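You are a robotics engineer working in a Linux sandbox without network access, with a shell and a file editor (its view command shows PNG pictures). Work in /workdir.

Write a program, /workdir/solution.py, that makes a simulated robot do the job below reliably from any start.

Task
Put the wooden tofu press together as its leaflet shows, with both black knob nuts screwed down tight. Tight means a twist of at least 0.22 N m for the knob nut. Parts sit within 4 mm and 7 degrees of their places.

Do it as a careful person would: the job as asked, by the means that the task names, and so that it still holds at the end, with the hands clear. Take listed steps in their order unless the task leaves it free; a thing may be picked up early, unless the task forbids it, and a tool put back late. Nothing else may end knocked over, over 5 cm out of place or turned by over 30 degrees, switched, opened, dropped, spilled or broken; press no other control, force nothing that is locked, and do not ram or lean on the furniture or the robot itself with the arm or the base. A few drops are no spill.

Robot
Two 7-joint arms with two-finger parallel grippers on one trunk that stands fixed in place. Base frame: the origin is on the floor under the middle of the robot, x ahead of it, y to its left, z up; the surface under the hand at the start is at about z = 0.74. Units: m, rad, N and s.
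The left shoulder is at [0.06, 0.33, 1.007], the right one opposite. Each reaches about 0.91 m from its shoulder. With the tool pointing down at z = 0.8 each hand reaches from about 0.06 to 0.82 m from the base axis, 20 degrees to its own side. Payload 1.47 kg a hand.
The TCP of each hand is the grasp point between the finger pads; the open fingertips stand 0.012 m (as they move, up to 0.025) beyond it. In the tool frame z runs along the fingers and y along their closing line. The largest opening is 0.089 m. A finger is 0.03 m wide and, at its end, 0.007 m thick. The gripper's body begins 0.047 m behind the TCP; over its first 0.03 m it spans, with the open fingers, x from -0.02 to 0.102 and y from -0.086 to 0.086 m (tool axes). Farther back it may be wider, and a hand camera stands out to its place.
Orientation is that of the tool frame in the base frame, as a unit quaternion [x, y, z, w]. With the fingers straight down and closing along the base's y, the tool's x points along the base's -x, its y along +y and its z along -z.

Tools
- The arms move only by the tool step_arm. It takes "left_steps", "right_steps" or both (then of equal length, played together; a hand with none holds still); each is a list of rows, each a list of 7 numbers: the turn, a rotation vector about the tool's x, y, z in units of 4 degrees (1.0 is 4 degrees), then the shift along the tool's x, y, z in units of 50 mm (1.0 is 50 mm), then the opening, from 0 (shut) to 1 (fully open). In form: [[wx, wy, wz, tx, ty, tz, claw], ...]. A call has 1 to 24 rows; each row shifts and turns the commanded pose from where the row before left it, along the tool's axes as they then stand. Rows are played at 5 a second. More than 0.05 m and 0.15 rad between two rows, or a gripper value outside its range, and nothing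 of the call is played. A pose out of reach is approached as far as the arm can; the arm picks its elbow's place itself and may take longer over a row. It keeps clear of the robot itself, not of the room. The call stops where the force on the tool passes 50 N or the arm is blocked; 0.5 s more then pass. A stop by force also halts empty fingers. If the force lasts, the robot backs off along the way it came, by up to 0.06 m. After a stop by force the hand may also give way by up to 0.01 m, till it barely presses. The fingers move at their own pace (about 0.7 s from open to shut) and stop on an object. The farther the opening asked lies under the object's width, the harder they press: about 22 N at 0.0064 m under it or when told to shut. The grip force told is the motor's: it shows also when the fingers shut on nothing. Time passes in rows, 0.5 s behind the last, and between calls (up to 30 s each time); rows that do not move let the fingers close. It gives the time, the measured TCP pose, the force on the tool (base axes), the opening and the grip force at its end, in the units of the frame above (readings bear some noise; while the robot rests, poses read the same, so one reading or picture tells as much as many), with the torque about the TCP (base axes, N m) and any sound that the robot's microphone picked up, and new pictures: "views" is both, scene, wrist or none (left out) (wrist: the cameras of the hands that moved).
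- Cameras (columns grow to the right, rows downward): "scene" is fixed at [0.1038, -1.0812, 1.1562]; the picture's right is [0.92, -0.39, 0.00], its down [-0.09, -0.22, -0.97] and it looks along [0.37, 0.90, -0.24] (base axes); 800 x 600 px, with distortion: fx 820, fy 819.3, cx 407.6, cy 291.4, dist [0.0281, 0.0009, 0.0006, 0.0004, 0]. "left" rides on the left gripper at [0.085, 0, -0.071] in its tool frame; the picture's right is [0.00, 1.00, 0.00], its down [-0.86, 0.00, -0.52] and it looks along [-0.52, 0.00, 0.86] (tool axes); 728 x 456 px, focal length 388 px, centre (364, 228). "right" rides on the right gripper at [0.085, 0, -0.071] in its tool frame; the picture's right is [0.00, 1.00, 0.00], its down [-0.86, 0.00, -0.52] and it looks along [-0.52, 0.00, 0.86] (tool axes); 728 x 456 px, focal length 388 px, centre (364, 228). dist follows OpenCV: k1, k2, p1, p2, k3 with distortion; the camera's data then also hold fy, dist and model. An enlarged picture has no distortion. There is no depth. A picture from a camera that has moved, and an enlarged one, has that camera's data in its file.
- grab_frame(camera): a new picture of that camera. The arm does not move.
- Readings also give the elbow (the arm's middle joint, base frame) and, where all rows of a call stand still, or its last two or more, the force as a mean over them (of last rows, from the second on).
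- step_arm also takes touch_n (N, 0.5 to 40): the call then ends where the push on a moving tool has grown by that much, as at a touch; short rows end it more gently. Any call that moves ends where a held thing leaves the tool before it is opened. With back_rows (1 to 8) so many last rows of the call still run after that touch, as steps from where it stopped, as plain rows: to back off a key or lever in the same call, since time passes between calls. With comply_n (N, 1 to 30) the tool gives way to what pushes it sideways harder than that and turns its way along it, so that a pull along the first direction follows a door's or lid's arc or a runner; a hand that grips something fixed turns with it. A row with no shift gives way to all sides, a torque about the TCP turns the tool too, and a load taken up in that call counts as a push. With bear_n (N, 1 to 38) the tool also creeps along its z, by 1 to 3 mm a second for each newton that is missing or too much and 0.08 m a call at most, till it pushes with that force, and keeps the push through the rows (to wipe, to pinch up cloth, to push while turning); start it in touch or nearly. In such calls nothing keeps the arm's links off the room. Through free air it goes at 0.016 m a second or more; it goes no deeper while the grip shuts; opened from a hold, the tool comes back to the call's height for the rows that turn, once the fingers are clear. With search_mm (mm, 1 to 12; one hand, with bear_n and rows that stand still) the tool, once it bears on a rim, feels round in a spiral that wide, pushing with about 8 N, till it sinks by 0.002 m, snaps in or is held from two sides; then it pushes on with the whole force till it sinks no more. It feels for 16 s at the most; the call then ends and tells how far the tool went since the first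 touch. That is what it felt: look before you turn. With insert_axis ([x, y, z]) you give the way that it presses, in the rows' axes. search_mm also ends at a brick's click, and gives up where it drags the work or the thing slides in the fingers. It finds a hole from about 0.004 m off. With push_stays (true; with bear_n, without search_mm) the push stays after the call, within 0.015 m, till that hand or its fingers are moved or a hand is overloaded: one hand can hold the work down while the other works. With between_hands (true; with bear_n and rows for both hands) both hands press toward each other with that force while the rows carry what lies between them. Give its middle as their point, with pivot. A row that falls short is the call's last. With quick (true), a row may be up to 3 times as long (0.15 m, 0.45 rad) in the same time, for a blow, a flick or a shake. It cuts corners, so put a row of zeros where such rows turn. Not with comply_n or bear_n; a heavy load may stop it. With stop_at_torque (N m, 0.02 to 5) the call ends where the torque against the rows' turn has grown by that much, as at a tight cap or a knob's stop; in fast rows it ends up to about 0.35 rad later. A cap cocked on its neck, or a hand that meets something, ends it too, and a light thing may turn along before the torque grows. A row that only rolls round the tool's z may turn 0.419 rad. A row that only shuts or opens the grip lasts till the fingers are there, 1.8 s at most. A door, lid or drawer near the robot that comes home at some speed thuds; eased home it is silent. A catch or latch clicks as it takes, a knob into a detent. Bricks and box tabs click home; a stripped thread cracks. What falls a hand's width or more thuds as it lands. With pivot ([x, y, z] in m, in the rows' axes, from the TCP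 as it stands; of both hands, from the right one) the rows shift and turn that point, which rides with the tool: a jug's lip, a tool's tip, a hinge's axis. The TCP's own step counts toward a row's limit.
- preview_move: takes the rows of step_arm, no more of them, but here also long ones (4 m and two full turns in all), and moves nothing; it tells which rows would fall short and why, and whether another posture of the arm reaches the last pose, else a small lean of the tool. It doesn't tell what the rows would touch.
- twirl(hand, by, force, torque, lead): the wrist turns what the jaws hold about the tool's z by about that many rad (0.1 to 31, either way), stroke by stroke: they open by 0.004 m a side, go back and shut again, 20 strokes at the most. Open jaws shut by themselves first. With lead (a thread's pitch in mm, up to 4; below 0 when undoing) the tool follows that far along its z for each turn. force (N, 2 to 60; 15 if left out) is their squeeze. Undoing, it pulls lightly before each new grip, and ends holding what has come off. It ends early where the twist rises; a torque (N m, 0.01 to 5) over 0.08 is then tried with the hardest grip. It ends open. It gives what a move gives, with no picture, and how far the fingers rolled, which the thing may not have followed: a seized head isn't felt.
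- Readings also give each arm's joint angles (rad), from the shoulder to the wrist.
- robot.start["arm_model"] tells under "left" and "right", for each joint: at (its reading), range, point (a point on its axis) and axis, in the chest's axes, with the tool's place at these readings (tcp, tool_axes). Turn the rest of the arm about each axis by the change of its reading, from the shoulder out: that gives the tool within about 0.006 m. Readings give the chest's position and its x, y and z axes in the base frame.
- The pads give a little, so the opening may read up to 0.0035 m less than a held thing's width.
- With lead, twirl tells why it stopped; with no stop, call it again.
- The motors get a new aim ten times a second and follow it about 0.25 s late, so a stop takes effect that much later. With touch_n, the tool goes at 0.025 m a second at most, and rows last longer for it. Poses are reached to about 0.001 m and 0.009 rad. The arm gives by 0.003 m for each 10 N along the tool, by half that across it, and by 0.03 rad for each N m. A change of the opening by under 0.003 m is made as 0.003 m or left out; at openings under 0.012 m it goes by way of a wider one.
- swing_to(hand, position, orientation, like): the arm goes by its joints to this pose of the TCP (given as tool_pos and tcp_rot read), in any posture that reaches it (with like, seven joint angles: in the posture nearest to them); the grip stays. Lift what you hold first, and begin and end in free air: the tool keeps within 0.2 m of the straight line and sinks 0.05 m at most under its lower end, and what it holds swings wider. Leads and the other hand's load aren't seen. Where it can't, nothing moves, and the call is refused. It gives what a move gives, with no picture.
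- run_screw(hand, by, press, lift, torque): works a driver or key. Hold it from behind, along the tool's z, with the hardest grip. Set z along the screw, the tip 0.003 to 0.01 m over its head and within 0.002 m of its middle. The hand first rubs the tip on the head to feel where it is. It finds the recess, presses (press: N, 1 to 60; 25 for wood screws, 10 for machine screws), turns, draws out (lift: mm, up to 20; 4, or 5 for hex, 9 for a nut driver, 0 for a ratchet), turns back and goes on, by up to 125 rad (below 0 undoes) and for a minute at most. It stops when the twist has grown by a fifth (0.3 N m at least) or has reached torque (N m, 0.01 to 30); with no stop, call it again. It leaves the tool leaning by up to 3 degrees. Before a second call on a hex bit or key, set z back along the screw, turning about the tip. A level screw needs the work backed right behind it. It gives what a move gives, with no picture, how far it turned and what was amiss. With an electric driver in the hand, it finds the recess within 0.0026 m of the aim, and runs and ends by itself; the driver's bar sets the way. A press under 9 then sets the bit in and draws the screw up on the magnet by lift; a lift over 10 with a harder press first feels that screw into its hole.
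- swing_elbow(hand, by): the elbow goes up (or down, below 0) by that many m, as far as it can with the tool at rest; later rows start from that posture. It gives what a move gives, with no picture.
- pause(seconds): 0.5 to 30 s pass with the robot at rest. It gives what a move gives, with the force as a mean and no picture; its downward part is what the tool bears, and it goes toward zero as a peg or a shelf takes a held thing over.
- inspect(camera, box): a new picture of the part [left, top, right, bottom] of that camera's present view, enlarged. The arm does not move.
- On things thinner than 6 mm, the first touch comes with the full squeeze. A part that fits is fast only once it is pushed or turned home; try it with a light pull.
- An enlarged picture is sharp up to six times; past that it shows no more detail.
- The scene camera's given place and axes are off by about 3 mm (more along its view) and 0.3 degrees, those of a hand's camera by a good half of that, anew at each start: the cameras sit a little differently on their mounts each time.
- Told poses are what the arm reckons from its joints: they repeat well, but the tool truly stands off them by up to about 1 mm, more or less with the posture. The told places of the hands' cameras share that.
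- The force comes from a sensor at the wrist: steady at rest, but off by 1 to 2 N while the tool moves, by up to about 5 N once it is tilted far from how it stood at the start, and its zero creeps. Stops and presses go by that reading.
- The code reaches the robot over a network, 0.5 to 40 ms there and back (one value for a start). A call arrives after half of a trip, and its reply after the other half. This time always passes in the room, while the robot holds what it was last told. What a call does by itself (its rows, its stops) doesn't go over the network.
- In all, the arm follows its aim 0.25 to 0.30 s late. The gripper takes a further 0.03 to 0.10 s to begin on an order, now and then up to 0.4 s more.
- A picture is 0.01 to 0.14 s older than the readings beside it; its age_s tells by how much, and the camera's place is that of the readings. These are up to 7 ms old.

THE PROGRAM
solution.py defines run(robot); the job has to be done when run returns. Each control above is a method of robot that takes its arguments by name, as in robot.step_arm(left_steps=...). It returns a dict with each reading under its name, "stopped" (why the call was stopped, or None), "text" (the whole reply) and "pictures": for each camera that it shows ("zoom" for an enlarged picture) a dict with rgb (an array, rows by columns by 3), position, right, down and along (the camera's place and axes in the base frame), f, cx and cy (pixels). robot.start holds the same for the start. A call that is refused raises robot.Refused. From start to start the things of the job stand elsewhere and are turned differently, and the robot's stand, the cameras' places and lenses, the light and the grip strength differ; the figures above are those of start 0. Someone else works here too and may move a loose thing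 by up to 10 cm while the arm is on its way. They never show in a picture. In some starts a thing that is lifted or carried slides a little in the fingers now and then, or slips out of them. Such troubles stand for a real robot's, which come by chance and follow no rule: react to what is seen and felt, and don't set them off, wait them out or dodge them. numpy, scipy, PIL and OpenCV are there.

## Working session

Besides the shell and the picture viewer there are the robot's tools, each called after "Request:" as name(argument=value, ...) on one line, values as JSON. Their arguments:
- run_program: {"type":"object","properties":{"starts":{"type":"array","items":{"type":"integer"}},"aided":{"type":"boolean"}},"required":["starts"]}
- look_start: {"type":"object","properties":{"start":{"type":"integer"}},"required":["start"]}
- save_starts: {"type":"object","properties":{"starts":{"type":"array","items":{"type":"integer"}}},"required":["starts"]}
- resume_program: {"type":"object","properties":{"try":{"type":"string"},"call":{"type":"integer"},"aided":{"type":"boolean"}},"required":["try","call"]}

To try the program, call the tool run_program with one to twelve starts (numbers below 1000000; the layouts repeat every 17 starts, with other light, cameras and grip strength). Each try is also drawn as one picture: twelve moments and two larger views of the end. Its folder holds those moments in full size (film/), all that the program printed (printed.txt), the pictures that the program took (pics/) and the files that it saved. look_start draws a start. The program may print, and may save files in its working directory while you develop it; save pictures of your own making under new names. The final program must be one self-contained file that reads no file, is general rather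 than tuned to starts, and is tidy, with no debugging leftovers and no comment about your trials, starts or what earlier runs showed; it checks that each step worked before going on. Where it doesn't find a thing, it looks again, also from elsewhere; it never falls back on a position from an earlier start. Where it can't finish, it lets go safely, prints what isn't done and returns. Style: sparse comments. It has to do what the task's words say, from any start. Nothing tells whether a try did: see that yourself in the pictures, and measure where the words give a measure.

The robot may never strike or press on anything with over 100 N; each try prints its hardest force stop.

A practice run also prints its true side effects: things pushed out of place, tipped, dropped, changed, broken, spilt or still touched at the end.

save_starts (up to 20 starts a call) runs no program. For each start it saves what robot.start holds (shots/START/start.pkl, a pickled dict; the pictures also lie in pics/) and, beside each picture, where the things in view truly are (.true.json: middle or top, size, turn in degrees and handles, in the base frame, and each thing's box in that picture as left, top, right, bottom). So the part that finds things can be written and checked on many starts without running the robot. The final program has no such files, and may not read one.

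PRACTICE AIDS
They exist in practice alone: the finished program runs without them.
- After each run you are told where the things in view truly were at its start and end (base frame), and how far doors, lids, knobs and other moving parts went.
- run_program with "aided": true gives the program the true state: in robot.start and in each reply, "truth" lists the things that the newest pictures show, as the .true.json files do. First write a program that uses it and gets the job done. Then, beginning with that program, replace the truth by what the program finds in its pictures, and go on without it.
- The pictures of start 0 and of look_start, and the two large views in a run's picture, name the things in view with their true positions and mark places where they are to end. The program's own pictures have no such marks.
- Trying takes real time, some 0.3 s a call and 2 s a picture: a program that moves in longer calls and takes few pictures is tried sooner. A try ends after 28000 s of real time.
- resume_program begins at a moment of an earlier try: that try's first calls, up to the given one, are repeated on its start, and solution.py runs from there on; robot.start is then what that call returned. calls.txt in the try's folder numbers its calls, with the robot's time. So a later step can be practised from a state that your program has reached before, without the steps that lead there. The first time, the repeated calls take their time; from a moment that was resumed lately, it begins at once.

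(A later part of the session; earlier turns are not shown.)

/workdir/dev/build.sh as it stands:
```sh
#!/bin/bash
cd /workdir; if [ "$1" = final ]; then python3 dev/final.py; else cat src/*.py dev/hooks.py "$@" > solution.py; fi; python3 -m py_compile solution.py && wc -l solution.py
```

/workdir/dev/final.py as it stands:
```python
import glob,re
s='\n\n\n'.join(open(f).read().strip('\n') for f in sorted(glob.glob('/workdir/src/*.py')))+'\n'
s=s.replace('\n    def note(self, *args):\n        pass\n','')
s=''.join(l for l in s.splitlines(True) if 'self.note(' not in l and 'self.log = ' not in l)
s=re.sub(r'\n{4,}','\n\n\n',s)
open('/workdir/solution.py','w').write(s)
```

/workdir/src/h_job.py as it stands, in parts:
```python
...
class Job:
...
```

Request:
run_program(starts=[99,100,101,102,103,104,105,106,107,108,109,110])

```text
start 99: the program ran to its end; ended at 1496 s after 787 calls; force stops 0; side effects: none; picture: runs/070_start99/film.png
truly, at the start (base frame, m): tofu press base middle [0.642, -0.077, 0.811], turned -176.0 degrees; ribbed drain board middle [0.447, 0.26, 0.749], turned 97.0 degrees; grooved side board middle [0.609, 0.172, 0.779], turned -101.0 degrees; end board middle [0.552, 0.132, 0.774], turned -101.0 degrees; grooved side board middle [0.656, 0.163, 0.779], turned -101.0 degrees; end board middle [0.571, 0.231, 0.774], turned -101.0 degrees; pressing lid middle [0.474, -0.304, 0.767], turned -44.0 degrees; round pressing block middle [0.489, -0.194, 0.753], turned -69.0 degrees; stop sleeve middle [0.736, -0.211, 0.79], turned 92.0 degrees; stop sleeve middle [0.737, -0.274, 0.79], turned 92.0 degrees; cross bar middle [0.477, 0.005, 0.749], turned -89.0 degrees; knob nut middle [0.403, -0.024, 0.749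], turned -13.0 degrees; knob nut middle [0.729, -0.386, 0.749], turned -118.0 degrees; baked mooncake middle [0.527, -0.445, 0.761], turned -100.0 degrees; cooling board middle [0.572, -0.445, 0.745], turned -90.0 degrees; green tea mooncake middle [0.617, -0.445, 0.761], turned -75.0 degrees
truly, at the end (base frame, m): tofu press base middle [0.637, -0.073, 0.811], turned 179.0 degrees; grooved side board middle [0.637, -0.037, 0.785], turned -1.0 degrees; end board middle [0.701, -0.073, 0.79], turned -91.0 degrees; grooved side board middle [0.637, -0.109, 0.785], turned 179.0 degrees; end board middle [0.572, -0.072, 0.79], turned 89.0 degrees; pressing lid middle [0.638, -0.072, 0.804], turned -1.0 degrees; round pressing block middle [0.638, -0.072, 0.831], turned -70.0 degrees; stop sleeve middle [0.742, -0.074, 0.804], turned 106.0 degrees; stop sleeve middle [0.532, -0.071, 0.804], turned 74.0 degrees; cross bar middle [0.638, -0.073, 0.854], turned 179.0 degrees; knob nut middle [0.532, -0.071, 0.872], turned -33.0 degrees; knob nut middle [0.742, -0.074, 0.872], turned -61.0 degrees; silver divider middle [0.567, 0.535, 0.784], turned -90.0 degrees; red gift box left front ear middle [0.452, -0.607, 0.741], turned to -0.0 degrees (shut 90.0, open 0.0); silver divider middle [0.602, 0.535, 0.784], turned -90.0 degrees; baked mooncake middle [0.527, -0.445, 0.761], turned -100.0 degrees
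truly, parts that move: red gift box left front ear turns from 90 (shut) to 0 (open) degrees: -0 at the start, -0 to -0 on the way, -0 at the end; red gift box left inner wall turns from 90 (shut) to 0 (open) degrees: 0 at the start, 0 to 0 on the way, 0 at the end
The press is together and both knob nuts are tight.

start 100: the program ran to its end; ended at 4799 s after 2087 calls; force stops 0; side effects: none; picture: runs/070_start100/film.png
truly, at the start (base frame, m): tofu press base middle [0.666, 0.112, 0.811], turned -81.0 degrees; ribbed drain board middle [0.479, 0.377, 0.749], turned 89.0 degrees; grooved side board middle [0.659, 0.368, 0.779], turned -98.0 degrees; end board middle [0.605, 0.325, 0.774], turned -98.0 degrees; grooved side board middle [0.706, 0.361, 0.779], turned -98.0 degrees; end board middle [0.618, 0.424, 0.774], turned -98.0 degrees; pressing lid middle [0.545, -0.145, 0.767], turned -24.0 degrees; round pressing block middle [0.775, -0.152, 0.753], turned 12.0 degrees; stop sleeve middle [0.662, -0.102, 0.79], turned 103.0 degrees; stop sleeve middle [0.677, -0.165, 0.79], turned 103.0 degrees; cross bar middle [0.467, 0.161, 0.749], turned -90.0 degrees; knob nut middle [0.477, -0.25, 0.749], turned 145.0 degrees; knob nut middle [0.539, 0.005, 0.749], turned -74.0 degrees; green drying rack middle [0.659, 0.368, 0.751], turned -98.0 degrees; baked mooncake middle [0.527, -0.345, 0.761], turned -100.0 degrees; silver divider middle [0.567, 0.635, 0.784], turned -90.0 degrees
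truly, at the end (base frame, m): tofu press base middle [0.666, 0.112, 0.811], turned -81.0 degrees; ribbed drain board middle [0.667, 0.112, 0.768], turned 99.0 degrees; grooved side board middle [0.658, 0.368, 0.779], turned -98.0 degrees; end board middle [0.604, 0.325, 0.774], turned -98.0 degrees; grooved side board middle [0.749, 0.167, 0.746], turned -81.0 degrees; end board middle [0.617, 0.424, 0.774], turned -98.0 degrees; pressing lid middle [0.545, -0.145, 0.767], turned -24.0 degrees; round pressing block middle [0.775, -0.152, 0.753], turned 12.0 degrees; stop sleeve middle [0.662, -0.102, 0.79], turned 103.0 degrees; stop sleeve middle [0.677, -0.165, 0.79], turned 103.0 degrees; cross bar middle [0.467, 0.161, 0.749], turned -90.0 degrees; knob nut middle [0.477, -0.25, 0.749], turned 145.0 degrees; knob nut middle [0.539, 0.005, 0.749], turned -74.0 degrees; red gift box left front ear middle [0.451, -0.507, 0.741], turned to -0.0 degrees (shut 90.0, open 0.0); red gift box front wall middle [0.451, -0.62, 0.741], turned to 0.0 degrees (shut 90.0, open 0.0); silver divider middle [0.567, 0.635, 0.784], turned -90.0 degrees
truly, parts that move: red gift box left front ear turns from 90 (shut) to 0 (open) degrees: -0 at the start, -0 to -0 on the way, -0 at the end; red gift box front wall turns from 90 (shut) to 0 (open) degrees: 0 at the start, 0 to 0 on the way, 0 at the end; red gift box left outer wall turns from 90 (shut) to 0 (open) degrees: -0 at the start, -0 to -0 on the way, -0 at the end; red gift box left inner wall turns from 90 (shut) to 0 (open) degrees: 0 at the start, 0 to 0 on the way, 0 at the end
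Trouble: the side board slipped out of the fingers
Trouble: the side board lay where neither hand could take it
Trouble: the side board lay where neither hand could take it
Trouble: the side board lay where neither hand could take it
Trouble: the side board lay where neither hand could take it
Trouble: the side board lay where neither hand could take it
Trouble: the side board lay where neither hand could take it
Trouble: the side board lay where neither hand could take it
Trouble: the side board lay where neither hand could take it
Trouble: the side board lay where neither hand could take it
Trouble: the side board lay where neither hand could take it
Trouble: the side board lay where neither hand could take it
Trouble: the side board lay where neither hand could take it
Trouble: the side board lay where neither hand could take it
Trouble: the side board lay where neither hand could take it
Trouble: the side board lay where neither hand could take it
Trouble: the side board lay where neither hand could take it
Trouble: the side board lay where neither hand could take it
Trouble: the side board lay where neither hand could take it
Trouble: the side board lay where neither hand could take it
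Trouble: the side board lay where neither hand could take it
Trouble: the side board lay where neither hand could take it
Trouble: the side board lay where neither hand could take it
Trouble: the side board lay where neither hand could take it
Trouble: the side board lay where neither hand could take it
Trouble: the side board lay where neither hand could take it
Trouble: the side board lay where neither hand could take it
Trouble: the side board lay where neither hand could take it
Trouble: the side board lay where neither hand could take it
Trouble: the side board lay where neither hand could take it
Not done: 2 side board to put in, 2 end board to put in, 1 lid to put in, 1 pressing block to put in, 2 sleeve to put in, 1 cross bar to put in, 2 knob nut to put in, 2 knob nut to tighten

start 101: the program ran to its end; ended at 1565 s after 805 calls; force stops 0; side effects: none; picture: runs/070_start101/film.png
truly, at the start (base frame, m): tofu press base middle [0.703, 0.044, 0.811], turned -112.0 degrees; ribbed drain board middle [0.604, 0.28, 0.749], turned 130.0 degrees; grooved side board middle [0.75, 0.303, 0.779], turned -92.0 degrees; end board middle [0.7, 0.255, 0.774], turned -92.0 degrees; grooved side board middle [0.798, 0.301, 0.779], turned -92.0 degrees; end board middle [0.704, 0.355, 0.774], turned -92.0 degrees; pressing lid middle [0.548, -0.188, 0.767], turned -4.0 degrees; round pressing block middle [0.48, 0.122, 0.753], turned 31.0 degrees; stop sleeve middle [0.697, -0.148, 0.79], turned 59.0 degrees; stop sleeve middle [0.664, -0.203, 0.79], turned 59.0 degrees; cross bar middle [0.552, 0.04, 0.749], turned -88.0 degrees; knob nut middle [0.568, -0.297, 0.749], turned -27.0 degrees; knob nut middle [0.806, -0.193, 0.749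], turned -89.0 degrees; baked mooncake middle [0.577, -0.395, 0.761], turned -100.0 degrees; cooling board middle [0.622, -0.395, 0.745], turned -90.0 degrees; green tea mooncake middle [0.667, -0.395, 0.761], turned -75.0 degrees
truly, at the end (base frame, m): tofu press base middle [0.695, 0.054, 0.811], turned -113.0 degrees; grooved side board middle [0.662, 0.067, 0.785], turned 67.0 degrees; end board middle [0.67, -0.007, 0.79], turned 157.0 degrees; grooved side board middle [0.728, 0.04, 0.785], turned -112.0 degrees; end board middle [0.721, 0.114, 0.79], turned 157.0 degrees; pressing lid middle [0.696, 0.052, 0.804], turned 67.0 degrees; round pressing block middle [0.696, 0.051, 0.831], turned 113.0 degrees; stop sleeve middle [0.736, 0.15, 0.804], turned 51.0 degrees; stop sleeve middle [0.655, -0.044, 0.804], turned 81.0 degrees; cross bar middle [0.695, 0.053, 0.854], turned 67.0 degrees; knob nut middle [0.655, -0.043, 0.872], turned -68.0 degrees; knob nut middle [0.735, 0.151, 0.872], turned -72.0 degrees; red gift box left front ear middle [0.502, -0.557, 0.741], turned to -0.0 degrees (shut 90.0, open 0.0); silver divider middle [0.617, 0.585, 0.784], turned -90.0 degrees; red gift box front wall middle [0.501, -0.67, 0.741], turned to 0.0 degrees (shut 90.0, open 0.0); silver divider middle [0.652, 0.585, 0.784], turned -90.0 degrees
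truly, parts that move: red gift box left front ear turns from 90 (shut) to 0 (open) degrees: -0 at the start, -0 to -0 on the way, -0 at the end; red gift box front wall turns from 90 (shut) to 0 (open) degrees: 0 at the start, 0 to 0 on the way, 0 at the end; red gift box left inner wall turns from 90 (shut) to 0 (open) degrees: 0 at the start, 0 to 0 on the way, 0 at the end
The press is together and both knob nuts are tight.

start 102: the program ran to its end; ended at 1471 s after 757 calls; force stops 0; side effects: none; picture: runs/070_start102/film.png
truly, at the start (base frame, m): tofu press base middle [0.653, 0.032, 0.811], turned -106.0 degrees; ribbed drain board middle [0.516, 0.245, 0.749], turned 66.0 degrees; grooved side board middle [0.676, 0.3, 0.779], turned -70.0 degrees; end board middle [0.647, 0.237, 0.774], turned -70.0 degrees; grooved side board middle [0.721, 0.316, 0.779], turned -70.0 degrees; end board middle [0.614, 0.331, 0.774], turned -70.0 degrees; pressing lid middle [0.472, -0.18, 0.767], turned -95.0 degrees; round pressing block middle [0.476, -0.294, 0.753], turned 168.0 degrees; stop sleeve middle [0.618, -0.157, 0.79], turned 101.0 degrees; stop sleeve middle [0.629, -0.22, 0.79], turned 101.0 degrees; cross bar middle [0.498, 0.018, 0.749], turned -90.0 degrees; knob nut middle [0.701, -0.196, 0.749], turned 103.0 degrees; knob nut middle [0.541, -0.197, 0.749], turned -5.0 degrees; green peg stand middle [0.623, -0.188, 0.755], turned -79.0 degrees; baked mooncake middle [0.527, -0.395, 0.761], turned -100.0 degrees; cooling board middle [0.572, -0.395, 0.745], turned -90.0 degrees
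truly, at the end (base frame, m): tofu press base middle [0.652, 0.037, 0.811], turned -107.0 degrees; grooved side board middle [0.687, 0.026, 0.785], turned -107.0 degrees; end board middle [0.633, -0.025, 0.79], turned -17.0 degrees; grooved side board middle [0.618, 0.047, 0.785], turned 73.0 degrees; end board middle [0.671, 0.099, 0.79], turned -17.0 degrees; pressing lid middle [0.654, 0.037, 0.804], turned -107.0 degrees; round pressing block middle [0.654, 0.038, 0.831], turned -58.0 degrees; stop sleeve middle [0.682, 0.137, 0.804], turned 53.0 degrees; stop sleeve middle [0.622, -0.064, 0.804], turned 106.0 degrees; cross bar middle [0.652, 0.036, 0.854], turned 73.0 degrees; knob nut middle [0.622, -0.064, 0.872], turned 28.0 degrees; knob nut middle [0.683, 0.137, 0.872], turned -37.0 degrees; silver divider middle [0.567, 0.585, 0.784], turned -90.0 degrees; silver divider middle [0.602, 0.585, 0.784], turned -90.0 degrees; baked mooncake middle [0.527, -0.395, 0.761], turned -100.0 degrees; copper divider middle [0.637, 0.585, 0.784], turned -90.0 degrees
truly, parts that move: red gift box left wall top turns from 90 (shut) to 0 (open) degrees: 0 at the start, 0 to 0 on the way, 0 at the end
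The press is together and both knob nuts are tight.

start 103: the program ran to its end; ended at 1926 s after 994 calls; force stops 0; side effects: none; picture: runs/070_start103/film.png
truly, at the start (base frame, m): tofu press base middle [0.639, -0.02, 0.811], turned -98.0 degrees; ribbed drain board middle [0.494, 0.194, 0.749], turned 8.0 degrees; grooved side board middle [0.696, 0.242, 0.779], turned -91.0 degrees; end board middle [0.648, 0.192, 0.774], turned -91.0 degrees; grooved side board middle [0.744, 0.241, 0.779], turned -91.0 degrees; end board middle [0.649, 0.292, 0.774], turned -91.0 degrees; pressing lid middle [0.567, -0.313, 0.767], turned 35.0 degrees; round pressing block middle [0.604, -0.215, 0.753], turned 154.0 degrees; stop sleeve middle [0.689, -0.211, 0.79], turned 90.0 degrees; stop sleeve middle [0.688, -0.275, 0.79], turned 90.0 degrees; cross bar middle [0.509, -0.094, 0.749], turned -93.0 degrees; knob nut middle [0.798, -0.282, 0.749], turned 123.0 degrees; knob nut middle [0.434, -0.019, 0.749], turned -68.0 degrees; baked mooncake middle [0.527, -0.445, 0.761], turned -100.0 degrees; green tea mooncake middle [0.617, -0.445, 0.761], turned -75.0 degrees; cooling board middle [0.572, -0.445, 0.745], turned -90.0 degrees
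truly, at the end (base frame, m): tofu press base middle [0.631, -0.014, 0.811], turned -101.0 degrees; grooved side board middle [0.596, -0.008, 0.785], turned 79.0 degrees; end board middle [0.619, -0.079, 0.79], turned -11.0 degrees; grooved side board middle [0.666, -0.021, 0.785], turned -101.0 degrees; end board middle [0.643, 0.049, 0.79], turned -11.0 degrees; pressing lid middle [0.632, -0.014, 0.804], turned 79.0 degrees; round pressing block middle [0.632, -0.014, 0.831], turned 22.0 degrees; stop sleeve middle [0.611, -0.117, 0.804], turned 109.0 degrees; stop sleeve middle [0.65, 0.089, 0.804], turned 124.0 degrees; cross bar middle [0.63, -0.014, 0.854], turned 79.0 degrees; knob nut middle [0.611, -0.117, 0.872], turned -177.0 degrees; knob nut middle [0.651, 0.089, 0.872], turned -60.0 degrees; silver divider middle [0.567, 0.535, 0.784], turned -90.0 degrees; red gift box left front ear middle [0.452, -0.607, 0.741], turned to -0.0 degrees (shut 90.0, open 0.0); baked mooncake middle [0.527, -0.445, 0.761], turned -100.0 degrees; silver divider middle [0.602, 0.535, 0.784], turned -90.0 degrees
truly, parts that move: red gift box left front ear turns from 90 (shut) to 0 (open) degrees: -0 at the start, -0 to -0 on the way, -0 at the end; red gift box left inner wall turns from 90 (shut) to 0 (open) degrees: 0 at the start, 0 to 0 on the way, 0 at the end
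Trouble: the right arm did not get through (None)
Trouble: the drain board slipped out of the fingers
Trouble: the drain board slipped out of the fingers
Trouble: the fingers did not close on the knob nut
The press is together and both knob nuts are tight.

start 104: the program ran to its end; ended at 1380 s after 742 calls; force stops 0; side effects: none; picture: runs/070_start104/film.png
truly, at the start (base frame, m): tofu press base middle [0.652, 0.057, 0.811], turned -92.0 degrees; ribbed drain board middle [0.487, 0.345, 0.749], turned 19.0 degrees; grooved side board middle [0.67, 0.302, 0.779], turned -88.0 degrees; end board middle [0.623, 0.251, 0.774], turned -88.0 degrees; grooved side board middle [0.718, 0.303, 0.779], turned -88.0 degrees; end board middle [0.621, 0.351, 0.774], turned -88.0 degrees; pressing lid middle [0.441, -0.071, 0.767], turned 100.0 degrees; round pressing block middle [0.437, 0.112, 0.753], turned 47.0 degrees; stop sleeve middle [0.678, -0.183, 0.79], turned 100.0 degrees; stop sleeve middle [0.688, -0.246, 0.79], turned 100.0 degrees; cross bar middle [0.519, 0.094, 0.749], turned 92.0 degrees; knob nut middle [0.537, -0.077, 0.749], turned 102.0 degrees; knob nut middle [0.519, -0.274, 0.749], turned -23.0 degrees; green drying rack middle [0.67, 0.302, 0.751], turned -88.0 degrees; baked mooncake middle [0.527, -0.395, 0.761], turned -100.0 degrees; cooling board middle [0.572, -0.395, 0.745], turned -90.0 degrees
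truly, at the end (base frame, m): tofu press base middle [0.649, 0.058, 0.811], turned -96.0 degrees; grooved side board middle [0.686, 0.054, 0.785], turned -96.0 degrees; end board middle [0.658, 0.122, 0.79], turned -7.0 degrees; grooved side board middle [0.614, 0.062, 0.785], turned 83.0 degrees; end board middle [0.642, -0.007, 0.79], turned -6.0 degrees; pressing lid middle [0.65, 0.058, 0.804], turned 84.0 degrees; round pressing block middle [0.65, 0.057, 0.831], turned 129.0 degrees; stop sleeve middle [0.638, -0.045, 0.804], turned 78.0 degrees; stop sleeve middle [0.661, 0.163, 0.804], turned 99.0 degrees; cross bar middle [0.65, 0.059, 0.854], turned 84.0 degrees; knob nut middle [0.661, 0.163, 0.872], turned 106.0 degrees; knob nut middle [0.638, -0.046, 0.872], turned 37.0 degrees; silver divider middle [0.567, 0.585, 0.784], turned -90.0 degrees; red gift box left front ear middle [0.452, -0.557, 0.741], turned to -0.0 degrees (shut 90.0, open 0.0); silver divider middle [0.602, 0.585, 0.784], turned -90.0 degrees; red gift box front wall middle [0.451, -0.67, 0.741], turned to 0.0 degrees (shut 90.0, open 0.0)
truly, parts that move: red gift box left front ear turns from 90 (shut) to 0 (open) degrees: -0 at the start, -0 to -0 on the way, -0 at the end; red gift box front wall turns from 90 (shut) to 0 (open) degrees: 0 at the start, 0 to 0 on the way, 0 at the end; red gift box left wall top turns from 90 (shut) to 0 (open) degrees: 0 at the start, 0 to 0 on the way, 0 at the end
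The press is together and both knob nuts are tight.

start 105: the program ran to its end; ended at 1590 s after 818 calls; force stops 0; side effects: none; picture: runs/070_start105/film.png
truly, at the start (base frame, m): tofu press base middle [0.605, 0.114, 0.811], turned -97.0 degrees; ribbed drain board middle [0.461, 0.398, 0.749], turned 61.0 degrees; grooved side board middle [0.6, 0.366, 0.779], turned -86.0 degrees; end board middle [0.556, 0.313, 0.774], turned -86.0 degrees; grooved side board middle [0.648, 0.369, 0.779], turned -86.0 degrees; end board middle [0.549, 0.412, 0.774], turned -86.0 degrees; pressing lid middle [0.469, -0.173, 0.767], turned -77.0 degrees; round pressing block middle [0.445, 0.147, 0.753], turned -111.0 degrees; stop sleeve middle [0.599, -0.151, 0.79], turned 66.0 degrees; stop sleeve middle [0.573, -0.209, 0.79], turned 66.0 degrees; cross bar middle [0.387, 0.087, 0.749], turned -88.0 degrees; knob nut middle [0.649, -0.068, 0.749], turned -119.0 degrees; knob nut middle [0.75, -0.102, 0.749], turned -86.0 degrees; baked mooncake middle [0.477, -0.345, 0.761], turned -100.0 degrees; green peg stand middle [0.586, -0.18, 0.755], turned -114.0 degrees; cooling board middle [0.522, -0.345, 0.745], turned -90.0 degrees
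truly, at the end (base frame, m): tofu press base middle [0.599, 0.12, 0.811], turned -97.0 degrees; grooved side board middle [0.635, 0.115, 0.785], turned -97.0 degrees; end board middle [0.591, 0.055, 0.79], turned -7.0 degrees; grooved side board middle [0.563, 0.124, 0.785], turned 83.0 degrees; end board middle [0.606, 0.183, 0.79], turned 173.0 degrees; pressing lid middle [0.599, 0.119, 0.804], turned -97.0 degrees; round pressing block middle [0.599, 0.118, 0.831], turned 167.0 degrees; stop sleeve middle [0.612, 0.223, 0.804], turned 135.0 degrees; stop sleeve middle [0.585, 0.016, 0.804], turned 103.0 degrees; cross bar middle [0.598, 0.119, 0.854], turned -97.0 degrees; knob nut middle [0.612, 0.224, 0.872], turned 111.0 degrees; knob nut middle [0.585, 0.016, 0.872], turned 155.0 degrees; silver divider middle [0.517, 0.635, 0.784], turned -90.0 degrees; silver divider middle [0.552, 0.635, 0.784], turned -90.0 degrees; copper divider middle [0.587, 0.635, 0.784], turned -90.0 degrees; baked mooncake middle [0.477, -0.345, 0.761], turned -100.0 degrees
truly, parts that move: red gift box left front ear turns from 90 (shut) to 0 (open) degrees: -0 at the start, -0 to -0 on the way, -0 at the end; red gift box front wall turns from 90 (shut) to 0 (open) degrees: 0 at the start, 0 to 0 on the way, 0 at the end; red gift box left outer wall turns from 90 (shut) to 0 (open) degrees: -0 at the start, -0 to -0 on the way, -0 at the end
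Trouble: the cross bar does not sit in its place
The press is together and both knob nuts are tight.

start 106: the program ran to its end; ended at 1764 s after 911 calls; force stops 0; side effects: none; picture: runs/070_start106/film.png
truly, at the start (base frame, m): tofu press base middle [0.671, 0.068, 0.811], turned -87.0 degrees; ribbed drain board middle [0.803, 0.355, 0.749], turned -62.0 degrees; grooved side board middle [0.602, 0.316, 0.779], turned -83.0 degrees; end board middle [0.561, 0.26, 0.774], turned -83.0 degrees; grooved side board middle [0.649, 0.322, 0.779], turned -83.0 degrees; end board middle [0.548, 0.36, 0.774], turned -83.0 degrees; pressing lid middle [0.508, -0.265, 0.767], turned -177.0 degrees; round pressing block middle [0.59, -0.145, 0.753], turned 90.0 degrees; stop sleeve middle [0.712, -0.179, 0.79], turned 86.0 degrees; stop sleeve middle [0.708, -0.243, 0.79], turned 86.0 degrees; cross bar middle [0.47, 0.012, 0.749], turned -98.0 degrees; knob nut middle [0.644, -0.313, 0.749], turned 162.0 degrees; knob nut middle [0.555, 0.099, 0.749], turned 154.0 degrees; baked mooncake middle [0.527, -0.395, 0.761], turned -100.0 degrees; green tea mooncake middle [0.617, -0.395, 0.761], turned -75.0 degrees; cooling board middle [0.572, -0.395, 0.745], turned -90.0 degrees
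truly, at the end (base frame, m): tofu press base middle [0.668, 0.071, 0.811], turned -91.0 degrees; grooved side board middle [0.632, 0.071, 0.785], turned 89.0 degrees; end board middle [0.667, 0.005, 0.79], turned -1.0 degrees; grooved side board middle [0.704, 0.07, 0.785], turned -91.0 degrees; end board middle [0.67, 0.135, 0.79], turned -1.0 degrees; pressing lid middle [0.669, 0.07, 0.804], turned -91.0 degrees; round pressing block middle [0.67, 0.07, 0.831], turned 43.0 degrees; stop sleeve middle [0.666, -0.034, 0.804], turned 131.0 degrees; stop sleeve middle [0.671, 0.176, 0.804], turned 103.0 degrees; cross bar middle [0.668, 0.071, 0.854], turned 88.0 degrees; knob nut middle [0.666, -0.034, 0.872], turned 117.0 degrees; knob nut middle [0.67, 0.176, 0.872], turned -64.0 degrees; silver divider middle [0.567, 0.585, 0.784], turned -90.0 degrees; red gift box left front ear middle [0.452, -0.557, 0.741], turned to -0.0 degrees (shut 90.0, open 0.0); silver divider middle [0.602, 0.585, 0.784], turned -90.0 degrees; red gift box front wall middle [0.451, -0.67, 0.741], turned to 0.0 degrees (shut 90.0, open 0.0)
truly, parts that move: red gift box left front ear turns from 90 (shut) to 0 (open) degrees: -0 at the start, -0 to -0 on the way, -0 at the end; red gift box front wall turns from 90 (shut) to 0 (open) degrees: 0 at the start, 0 to 0 on the way, 0 at the end; red gift box left inner wall turns from 90 (shut) to 0 (open) degrees: 0 at the start, 0 to 0 on the way, 0 at the end; red gift box left outer wall turns from 90 (shut) to 0 (open) degrees: -0 at the start, -0 to -0 on the way, -0 at the end
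Trouble: the drain board slipped out of the fingers
Trouble: the lid slipped out of the fingers
The press is together and both knob nuts are tight.

start 107: the program ran to its end; ended at 1496 s after 761 calls; force stops 0; side effects: none; picture: runs/070_start107/film.png
truly, at the start (base frame, m): tofu press base middle [0.63, 0.091, 0.811], turned -88.0 degrees; ribbed drain board middle [0.444, 0.366, 0.749], turned 101.0 degrees; grooved side board middle [0.646, 0.342, 0.779], turned -92.0 degrees; end board middle [0.596, 0.294, 0.774], turned -92.0 degrees; grooved side board middle [0.694, 0.34, 0.779], turned -92.0 degrees; end board middle [0.599, 0.394, 0.774], turned -92.0 degrees; pressing lid middle [0.497, -0.122, 0.767], turned -2.0 degrees; round pressing block middle [0.74, -0.019, 0.753], turned -119.0 degrees; stop sleeve middle [0.675, -0.113, 0.79], turned 105.0 degrees; stop sleeve middle [0.691, -0.175, 0.79], turned 105.0 degrees; cross bar middle [0.461, 0.145, 0.749], turned 58.0 degrees; knob nut middle [0.471, -0.031, 0.749], turned -9.0 degrees; knob nut middle [0.448, -0.25, 0.749], turned 37.0 degrees; baked mooncake middle [0.527, -0.345, 0.761], turned -100.0 degrees; green tea mooncake middle [0.617, -0.345, 0.761], turned -75.0 degrees; cooling board middle [0.572, -0.345, 0.745], turned -90.0 degrees
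truly, at the end (base frame, m): tofu press base middle [0.629, 0.097, 0.811], turned -92.0 degrees; grooved side board middle [0.665, 0.095, 0.785], turned -92.0 degrees; end board middle [0.628, 0.031, 0.79], turned -2.0 degrees; grooved side board middle [0.593, 0.098, 0.785], turned 88.0 degrees; end board middle [0.631, 0.161, 0.79], turned -2.0 degrees; pressing lid middle [0.63, 0.096, 0.804], turned 88.0 degrees; round pressing block middle [0.63, 0.096, 0.831], turned -120.0 degrees; stop sleeve middle [0.633, 0.202, 0.804], turned 13.0 degrees; stop sleeve middle [0.626, -0.008, 0.804], turned -137.0 degrees; cross bar middle [0.629, 0.097, 0.854], turned 88.0 degrees; knob nut middle [0.632, 0.202, 0.872], turned -6.0 degrees; knob nut middle [0.625, -0.008, 0.872], turned 178.0 degrees; red gift box left front ear middle [0.451, -0.507, 0.741], turned to -0.0 degrees (shut 90.0, open 0.0); silver divider middle [0.567, 0.635, 0.784], turned -90.0 degrees; red gift box front wall middle [0.451, -0.62, 0.741], turned to 0.0 degrees (shut 90.0, open 0.0); silver divider middle [0.602, 0.635, 0.784], turned -90.0 degrees
truly, parts that move: red gift box left front ear turns from 90 (shut) to 0 (open) degrees: -0 at the start, -0 to -0 on the way, -0 at the end; red gift box front wall turns from 90 (shut) to 0 (open) degrees: 0 at the start, 0 to 0 on the way, 0 at the end
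The press is together and both knob nuts are tight.

start 108: the program ran to its end; ended at 2385 s after 1275 calls; force stops 0; side effects: none; picture: runs/070_start108/film.png
truly, at the start (base frame, m): tofu press base middle [0.721, 0.112, 0.811], turned 111.0 degrees; ribbed drain board middle [0.496, 0.374, 0.749], turned 69.0 degrees; grooved side board middle [0.692, 0.355, 0.779], turned -90.0 degrees; end board middle [0.644, 0.305, 0.774], turned -90.0 degrees; grooved side board middle [0.74, 0.355, 0.779], turned -90.0 degrees; end board middle [0.644, 0.405, 0.774], turned -90.0 degrees; pressing lid middle [0.564, 0.056, 0.767], turned 98.0 degrees; round pressing block middle [0.864, -0.149, 0.753], turned 35.0 degrees; stop sleeve middle [0.723, -0.133, 0.79], turned 100.0 degrees; stop sleeve middle [0.735, -0.196, 0.79], turned 100.0 degrees; cross bar middle [0.473, 0.135, 0.749], turned -101.0 degrees; knob nut middle [0.592, -0.068, 0.749], turned 12.0 degrees; knob nut middle [0.524, -0.062, 0.749], turned 73.0 degrees; baked mooncake middle [0.577, -0.345, 0.761], turned -100.0 degrees; cooling board middle [0.622, -0.345, 0.745], turned -90.0 degrees; green tea mooncake middle [0.667, -0.345, 0.761], turned -75.0 degrees
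truly, at the end (base frame, m): tofu press base middle [0.705, 0.124, 0.811], turned 107.0 degrees; grooved side board middle [0.74, 0.134, 0.785], turned -73.0 degrees; end board middle [0.686, 0.185, 0.79], turned 17.0 degrees; grooved side board middle [0.671, 0.113, 0.785], turned 107.0 degrees; end board middle [0.724, 0.061, 0.79], turned 17.0 degrees; pressing lid middle [0.707, 0.122, 0.804], turned 107.0 degrees; round pressing block middle [0.707, 0.122, 0.831], turned 38.0 degrees; stop sleeve middle [0.675, 0.224, 0.804], turned 41.0 degrees; stop sleeve middle [0.736, 0.024, 0.804], turned 117.0 degrees; cross bar middle [0.705, 0.124, 0.854], turned -73.0 degrees; knob nut middle [0.736, 0.023, 0.872], turned 75.0 degrees; knob nut middle [0.674, 0.224, 0.872], turned 43.0 degrees; red gift box left front ear middle [0.501, -0.507, 0.741], turned to -0.0 degrees (shut 90.0, open 0.0); red gift box front wall middle [0.501, -0.62, 0.741], turned to 0.0 degrees (shut 90.0, open 0.0); silver divider middle [0.617, 0.635, 0.784], turned -90.0 degrees; red gift box left outer wall middle [0.585, -0.501, 0.741], turned to -0.0 degrees (shut 90.0, open 0.0)
truly, parts that move: red gift box left front ear turns from 90 (shut) to 0 (open) degrees: -0 at the start, -0 to -0 on the way, -0 at the end; red gift box front wall turns from 90 (shut) to 0 (open) degrees: 0 at the start, 0 to 0 on the way, 0 at the end; red gift box left outer wall turns from 90 (shut) to 0 (open) degrees: -0 at the start, -0 to -0 on the way, -0 at the end; red gift box left inner wall turns from 90 (shut) to 0 (open) degrees: 0 at the start, 0 to 0 on the way, 0 at the end
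Trouble: the drain board sits askew in the fingers
Trouble: the side board is not where it was seen
Trouble: the side board is not where it was seen
Trouble: the side board slipped out of the fingers
The press is together and both knob nuts are tight.

start 109: the program ran to its end; ended at 3090 s after 1489 calls; force stops 0; side effects: none; picture: runs/070_start109/film.png
truly, at the start (base frame, m): tofu press base middle [0.703, 0.058, 0.811], turned -113.0 degrees; ribbed drain board middle [0.512, 0.337, 0.749], turned -101.0 degrees; grooved side board middle [0.725, 0.309, 0.779], turned -87.0 degrees; end board middle [0.679, 0.256, 0.774], turned -87.0 degrees; grooved side board middle [0.773, 0.311, 0.779], turned -87.0 degrees; end board middle [0.675, 0.356, 0.774], turned -87.0 degrees; pressing lid middle [0.523, -0.17, 0.767], turned 65.0 degrees; round pressing block middle [0.886, -0.25, 0.753], turned 101.0 degrees; stop sleeve middle [0.732, -0.152, 0.79], turned 95.0 degrees; stop sleeve middle [0.738, -0.216, 0.79], turned 95.0 degrees; cross bar middle [0.547, 0.133, 0.749], turned 91.0 degrees; knob nut middle [0.611, -0.238, 0.749], turned 100.0 degrees; knob nut middle [0.77, -0.303, 0.749], turned 173.0 degrees; baked mooncake middle [0.577, -0.395, 0.761], turned -100.0 degrees; cooling board middle [0.622, -0.395, 0.745], turned -90.0 degrees; green tea mooncake middle [0.667, -0.395, 0.761], turned -75.0 degrees
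truly, at the end (base frame, m): tofu press base middle [0.697, 0.067, 0.811], turned -113.0 degrees; grooved side board middle [0.664, 0.081, 0.785], turned 67.0 degrees; end board middle [0.671, 0.008, 0.79], turned -23.0 degrees; grooved side board middle [0.73, 0.053, 0.785], turned -113.0 degrees; end board middle [0.723, 0.127, 0.79], turned 157.0 degrees; pressing lid middle [0.697, 0.068, 0.804], turned 67.0 degrees; round pressing block middle [0.697, 0.069, 0.831], turned 147.0 degrees; stop sleeve middle [0.739, 0.164, 0.804], turned 57.0 degrees; stop sleeve middle [0.655, -0.029, 0.804], turned 132.0 degrees; cross bar middle [0.697, 0.067, 0.854], turned 67.0 degrees; knob nut middle [0.656, -0.029, 0.872], turned -83.0 degrees; knob nut middle [0.738, 0.164, 0.872], turned 18.0 degrees; silver divider middle [0.617, 0.585, 0.784], turned -90.0 degrees; silver divider middle [0.652, 0.585, 0.784], turned -90.0 degrees; baked mooncake middle [0.576, -0.395, 0.761], turned -100.0 degrees; red gift box left inner wall middle [0.585, -0.49, 0.741], turned to 0.0 degrees (shut 90.0, open 0.0)
truly, parts that move: red gift box left inner wall turns from 90 (shut) to 0 (open) degrees: 0 at the start, 0 to 0 on the way, 0 at the end; red gift box left wall top turns from 90 (shut) to 0 (open) degrees: 0 at the start, 0 to 0 on the way, 0 at the end; red gift box left outer wall turns from 90 (shut) to 0 (open) degrees: -0 at the start, -0 to -0 on the way, -0 at the end; red gift box left lid wing turns from 90 (shut) to 0 (open) degrees: 0 at the start, 0 to 0 on the way, 0 at the end; red gift box left back ear turns from 90 (shut) to 0 (open) degrees: 0 at the start, 0 to 0 on the way, 0 at the end; red gift box left front ear turns from 90 (shut) to 0 (open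) degrees: -0 at the start, -0 to -0 on the way, -0 at the end
Trouble: the knob nut slipped out of the fingers
Trouble: the knob nut lay where neither hand could take it
Trouble: the fingers met something above the knob nut
Trouble: the fingers met something above the knob nut
Trouble: the fingers met something above the knob nut
Trouble: the fingers met something above the knob nut
Trouble: the knob nut slipped out of the fingers
The press is together and both knob nuts are tight.

start 110: the program ran to its end; ended at 1399 s after 754 calls; force stops 0; side effects: none; picture: runs/070_start110/film.png
truly, at the start (base frame, m): tofu press base middle [0.659, 0.034, 0.811], turned -78.0 degrees; ribbed drain board middle [0.5, 0.332, 0.749], turned 43.0 degrees; grooved side board middle [0.662, 0.288, 0.779], turned -103.0 degrees; end board middle [0.604, 0.25, 0.774], turned -103.0 degrees; grooved side board middle [0.709, 0.277, 0.779], turned -103.0 degrees; end board middle [0.627, 0.348, 0.774], turned -103.0 degrees; pressing lid middle [0.479, -0.237, 0.767], turned 90.0 degrees; round pressing block middle [0.428, -0.1, 0.753], turned -172.0 degrees; stop sleeve middle [0.602, -0.154, 0.79], turned 96.0 degrees; stop sleeve middle [0.609, -0.218, 0.79], turned 96.0 degrees; cross bar middle [0.482, 0.123, 0.749], turned -90.0 degrees; knob nut middle [0.527, -0.047, 0.749], turned -179.0 degrees; knob nut middle [0.691, -0.226, 0.749], turned 132.0 degrees; baked mooncake middle [0.527, -0.395, 0.761], turned -100.0 degrees; green peg stand middle [0.606, -0.186, 0.755], turned -84.0 degrees; cooling board middle [0.572, -0.395, 0.745], turned -90.0 degrees
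truly, at the end (base frame, m): tofu press base middle [0.654, 0.042, 0.811], turned -83.0 degrees; grooved side board middle [0.69, 0.046, 0.785], turned -83.0 degrees; end board middle [0.662, -0.023, 0.79], turned 7.0 degrees; grooved side board middle [0.618, 0.037, 0.785], turned 97.0 degrees; end board middle [0.646, 0.106, 0.79], turned -173.0 degrees; pressing lid middle [0.655, 0.042, 0.804], turned 97.0 degrees; round pressing block middle [0.656, 0.042, 0.831], turned -106.0 degrees; stop sleeve middle [0.641, 0.146, 0.804], turned 8.0 degrees; stop sleeve middle [0.666, -0.062, 0.804], turned 118.0 degrees; cross bar middle [0.654, 0.042, 0.854], turned 97.0 degrees; knob nut middle [0.641, 0.146, 0.872], turned -176.0 degrees; knob nut middle [0.666, -0.062, 0.872], turned 49.0 degrees; silver divider middle [0.567, 0.585, 0.784], turned -90.0 degrees; red gift box left front ear middle [0.452, -0.557, 0.741], turned to -0.0 degrees (shut 90.0, open 0.0); silver divider middle [0.602, 0.585, 0.784], turned -90.0 degrees; red gift box front wall middle [0.451, -0.67, 0.741], turned to 0.0 degrees (shut 90.0, open 0.0)
truly, parts that move: red gift box left front ear turns from 90 (shut) to 0 (open) degrees: -0 at the start, -0 to -0 on the way, -0 at the end; red gift box front wall turns from 90 (shut) to 0 (open) degrees: 0 at the start, 0 to 0 on the way, 0 at the end; red gift box left wall top turns from 90 (shut) to 0 (open) degrees: 0 at the start, 0 to 0 on the way, 0 at the end
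The press is together and both knob nuts are tight.
```

View /workdir/runs/070_start100/film.png

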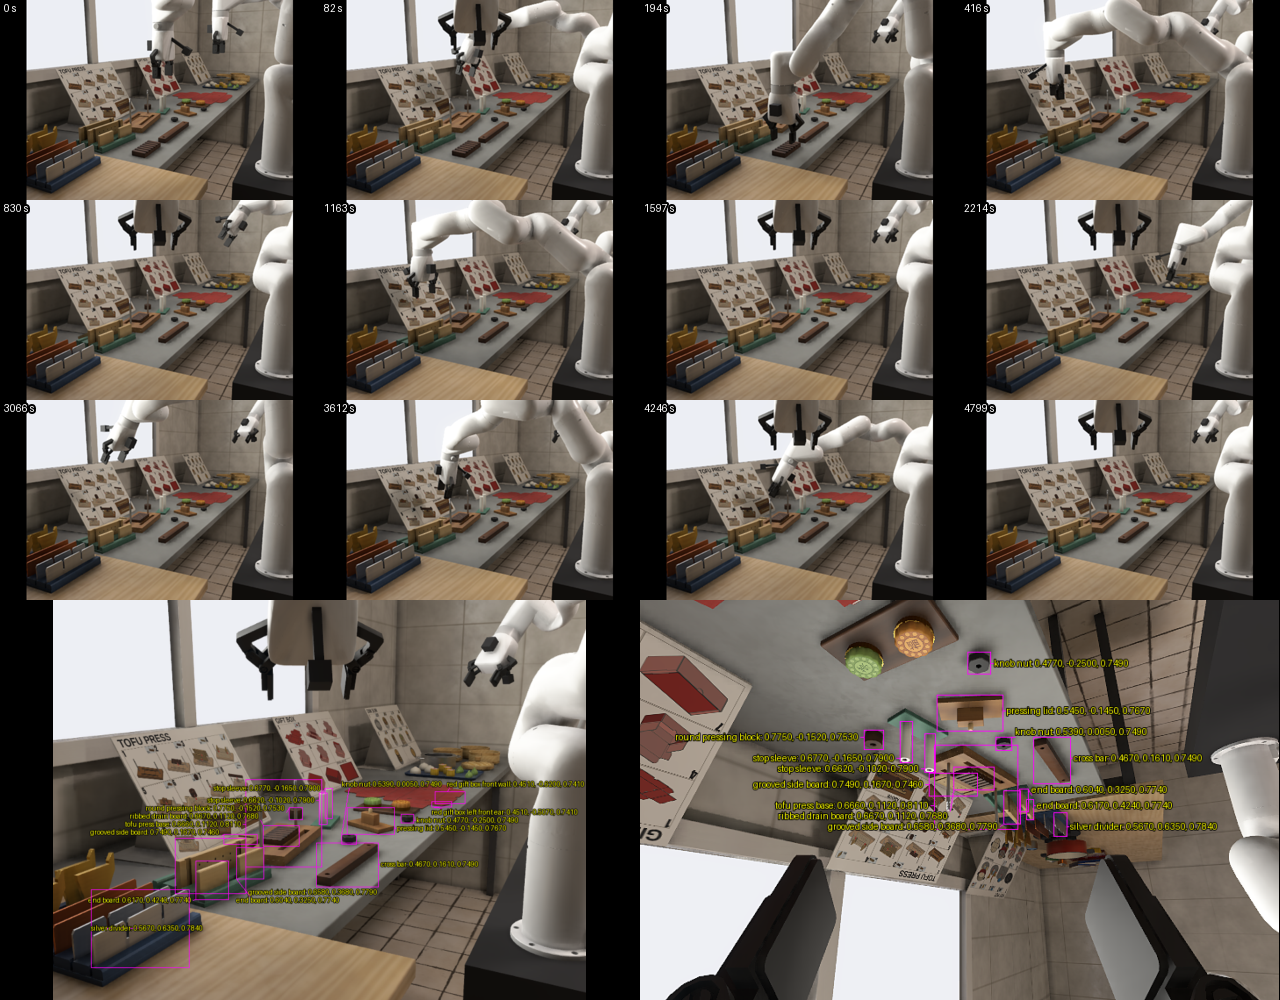

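```bash
cd /workdir; ls runs/070_start100/pics | grep png | sed -n '1,60p' | tr '\n' ' '; echo; grep -c . runs/070_start100/calls.txt; grep -n "bear" runs/070_start100/calls.txt | head -5; sed -n '118,150p' runs/070_start100/calls.txt | cut -c1-150
```

```text
000_left.png 000_right.png 000_scene.png 013_left.png 021_left.png 036_right.png 042_right.png 050_right.png 056_right.png 062_right.png 069_right.png 083_left.png 091_left.png 099_left.png 1002_left.png 1007_left.png 1018_right.png 1023_right.png 1028_right.png 1034_right.png 1039_right.png 1050_left.png 1057_left.png 1065_left.png 106_left.png 1072_left.png 1084_right.png 1089_right.png 1095_right.png 1107_left.png 1112_left.png 1118_left.png 1124_left.png 1129_left.png 1135_left.png 1140_left.png 114_left.png 1152_right.png 1159_right.png 1164_right.png 1169_right.png 1181_left.png 1188_left.png 1199_left.png 1204_left.png 120_left.png 1214_right.png 1221_right.png 1226_right.png 1231_right.png 1244_left.png 1251_left.png 1260_left.png 1265_left.png 1274_right.png 1281_right.png 1286_right.png 1300_left.png 1305_left.png 1311_left.png 
2087
118 217.8 s step_arm
119 219.3 s step_arm
120 220.3 s step_arm
121 221.8 s step_arm
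122 222.9 s pause
123 222.9 s grab_frame
124 226.9 s step_arm
125 229.1 s step_arm
126 231.5 s step_arm
127 232.5 s pause
128 232.6 s grab_frame
129 234.6 s step_arm
130 237.3 s step_arm
131 238.7 s step_arm
132 240.1 s step_arm
133 241.0 s step_arm
134 242.2 s step_arm
135 243.2 s step_arm
136 245.8 s step_arm
137 247.2 s step_arm
138 251.3 s step_arm
139 252.1 s step_arm
140 253.1 s pause
141 253.1 s grab_frame
142 253.9 s step_arm
143 256.6 s step_arm
144 257.4 s step_arm
145 258.4 s pause
146 258.4 s grab_frame
147 259.6 s step_arm
148 264.8 s step_arm
149 265.6 s step_arm
150 266.3 s step_arm
```

```bash
cd /workdir; ls runs/070_start100/pics | grep png | sort -n | sed -n '16,50p' | tr '\n' ' '; cat > /tmp/mp.py <<'E'
import sys,cv2,numpy as np,glob
ims=[cv2.resize(cv2.imread(glob.glob(f'/workdir/runs/{sys.argv[1]}/pics/{int(n):03d}_*.png')[0]),(728,456)) for n in sys.argv[2:]]
while len(ims)%2: ims.append(ims[0]*0)
cv2.imwrite('/workdir/dev/m.png',np.vstack([np.hstack(ims[i:i+2]) for i in range(0,len(ims),2)]))
E
```

```text
114_left.png 120_left.png 133_left.png 134_zoom.png 135_zoom.png 136_zoom.png 137_zoom.png 138_zoom.png 141_left.png 149_left.png 155_left.png 169_left.png 174_left.png 185_right.png 190_right.png 197_right.png 211_left.png 216_left.png 222_left.png 229_left.png 236_left.png 244_left.png 249_left.png 262_right.png 269_right.png 275_right.png 287_left.png 292_left.png 299_left.png 306_left.png 311_left.png 327_left.png 333_left.png 344_right.png 351_right.png 
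```

```bash
cd /workdir; python3 /tmp/mp.py 070_start100 141 216 222 229
```

```text
(no output)
```

View /workdir/dev/m.png

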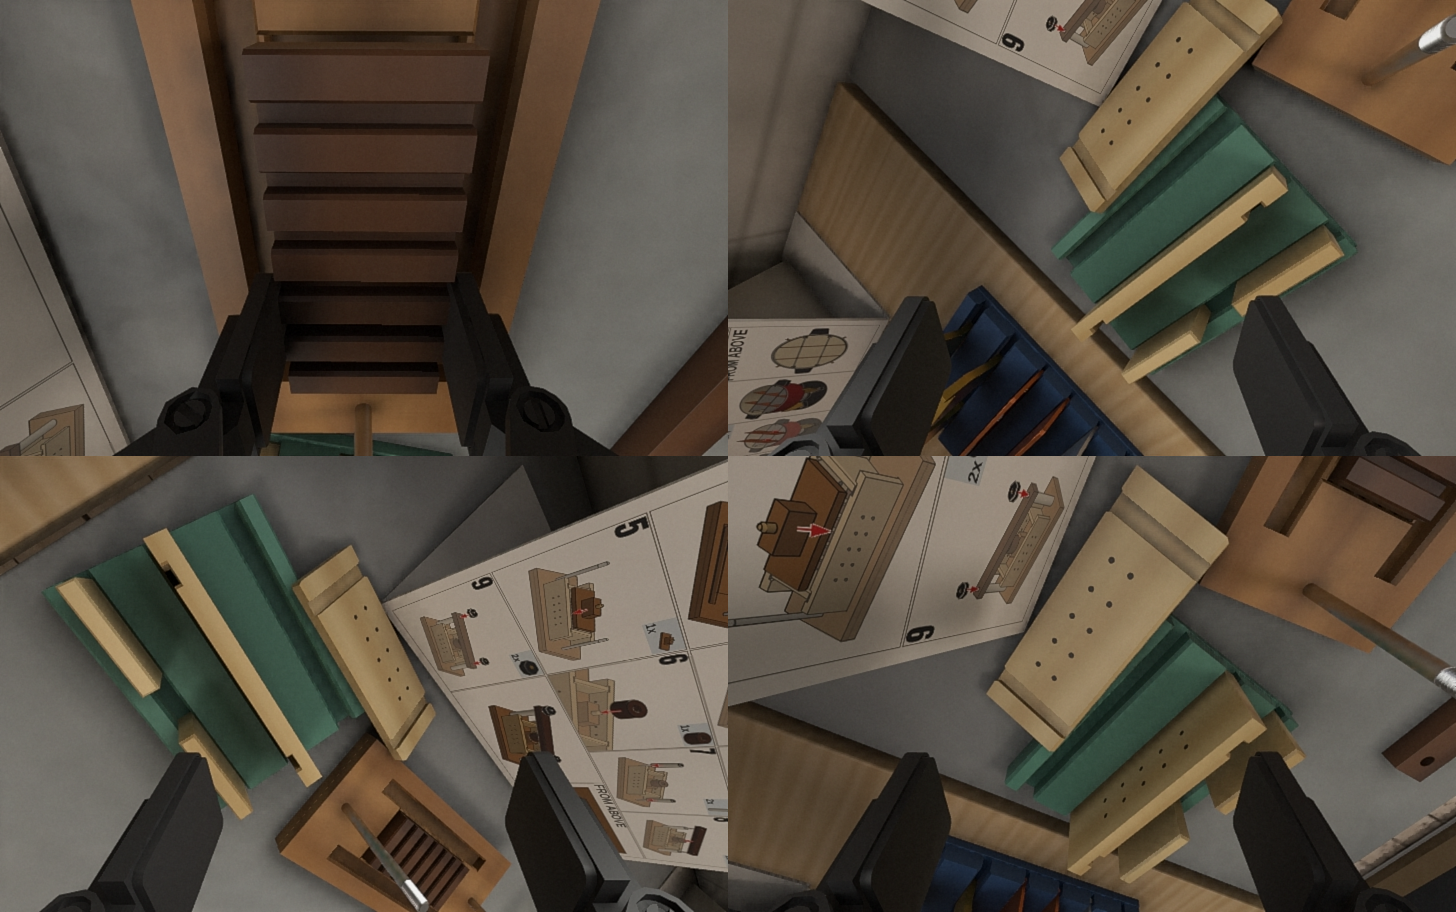

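```bash
cd /workdir; cat > /tmp/e3.py <<'E'
Job.tighten=lambda s,n: None
ATTEMPTS=10
E
dev/build.sh /tmp/e3.py
```

```text
2357 solution.py
```

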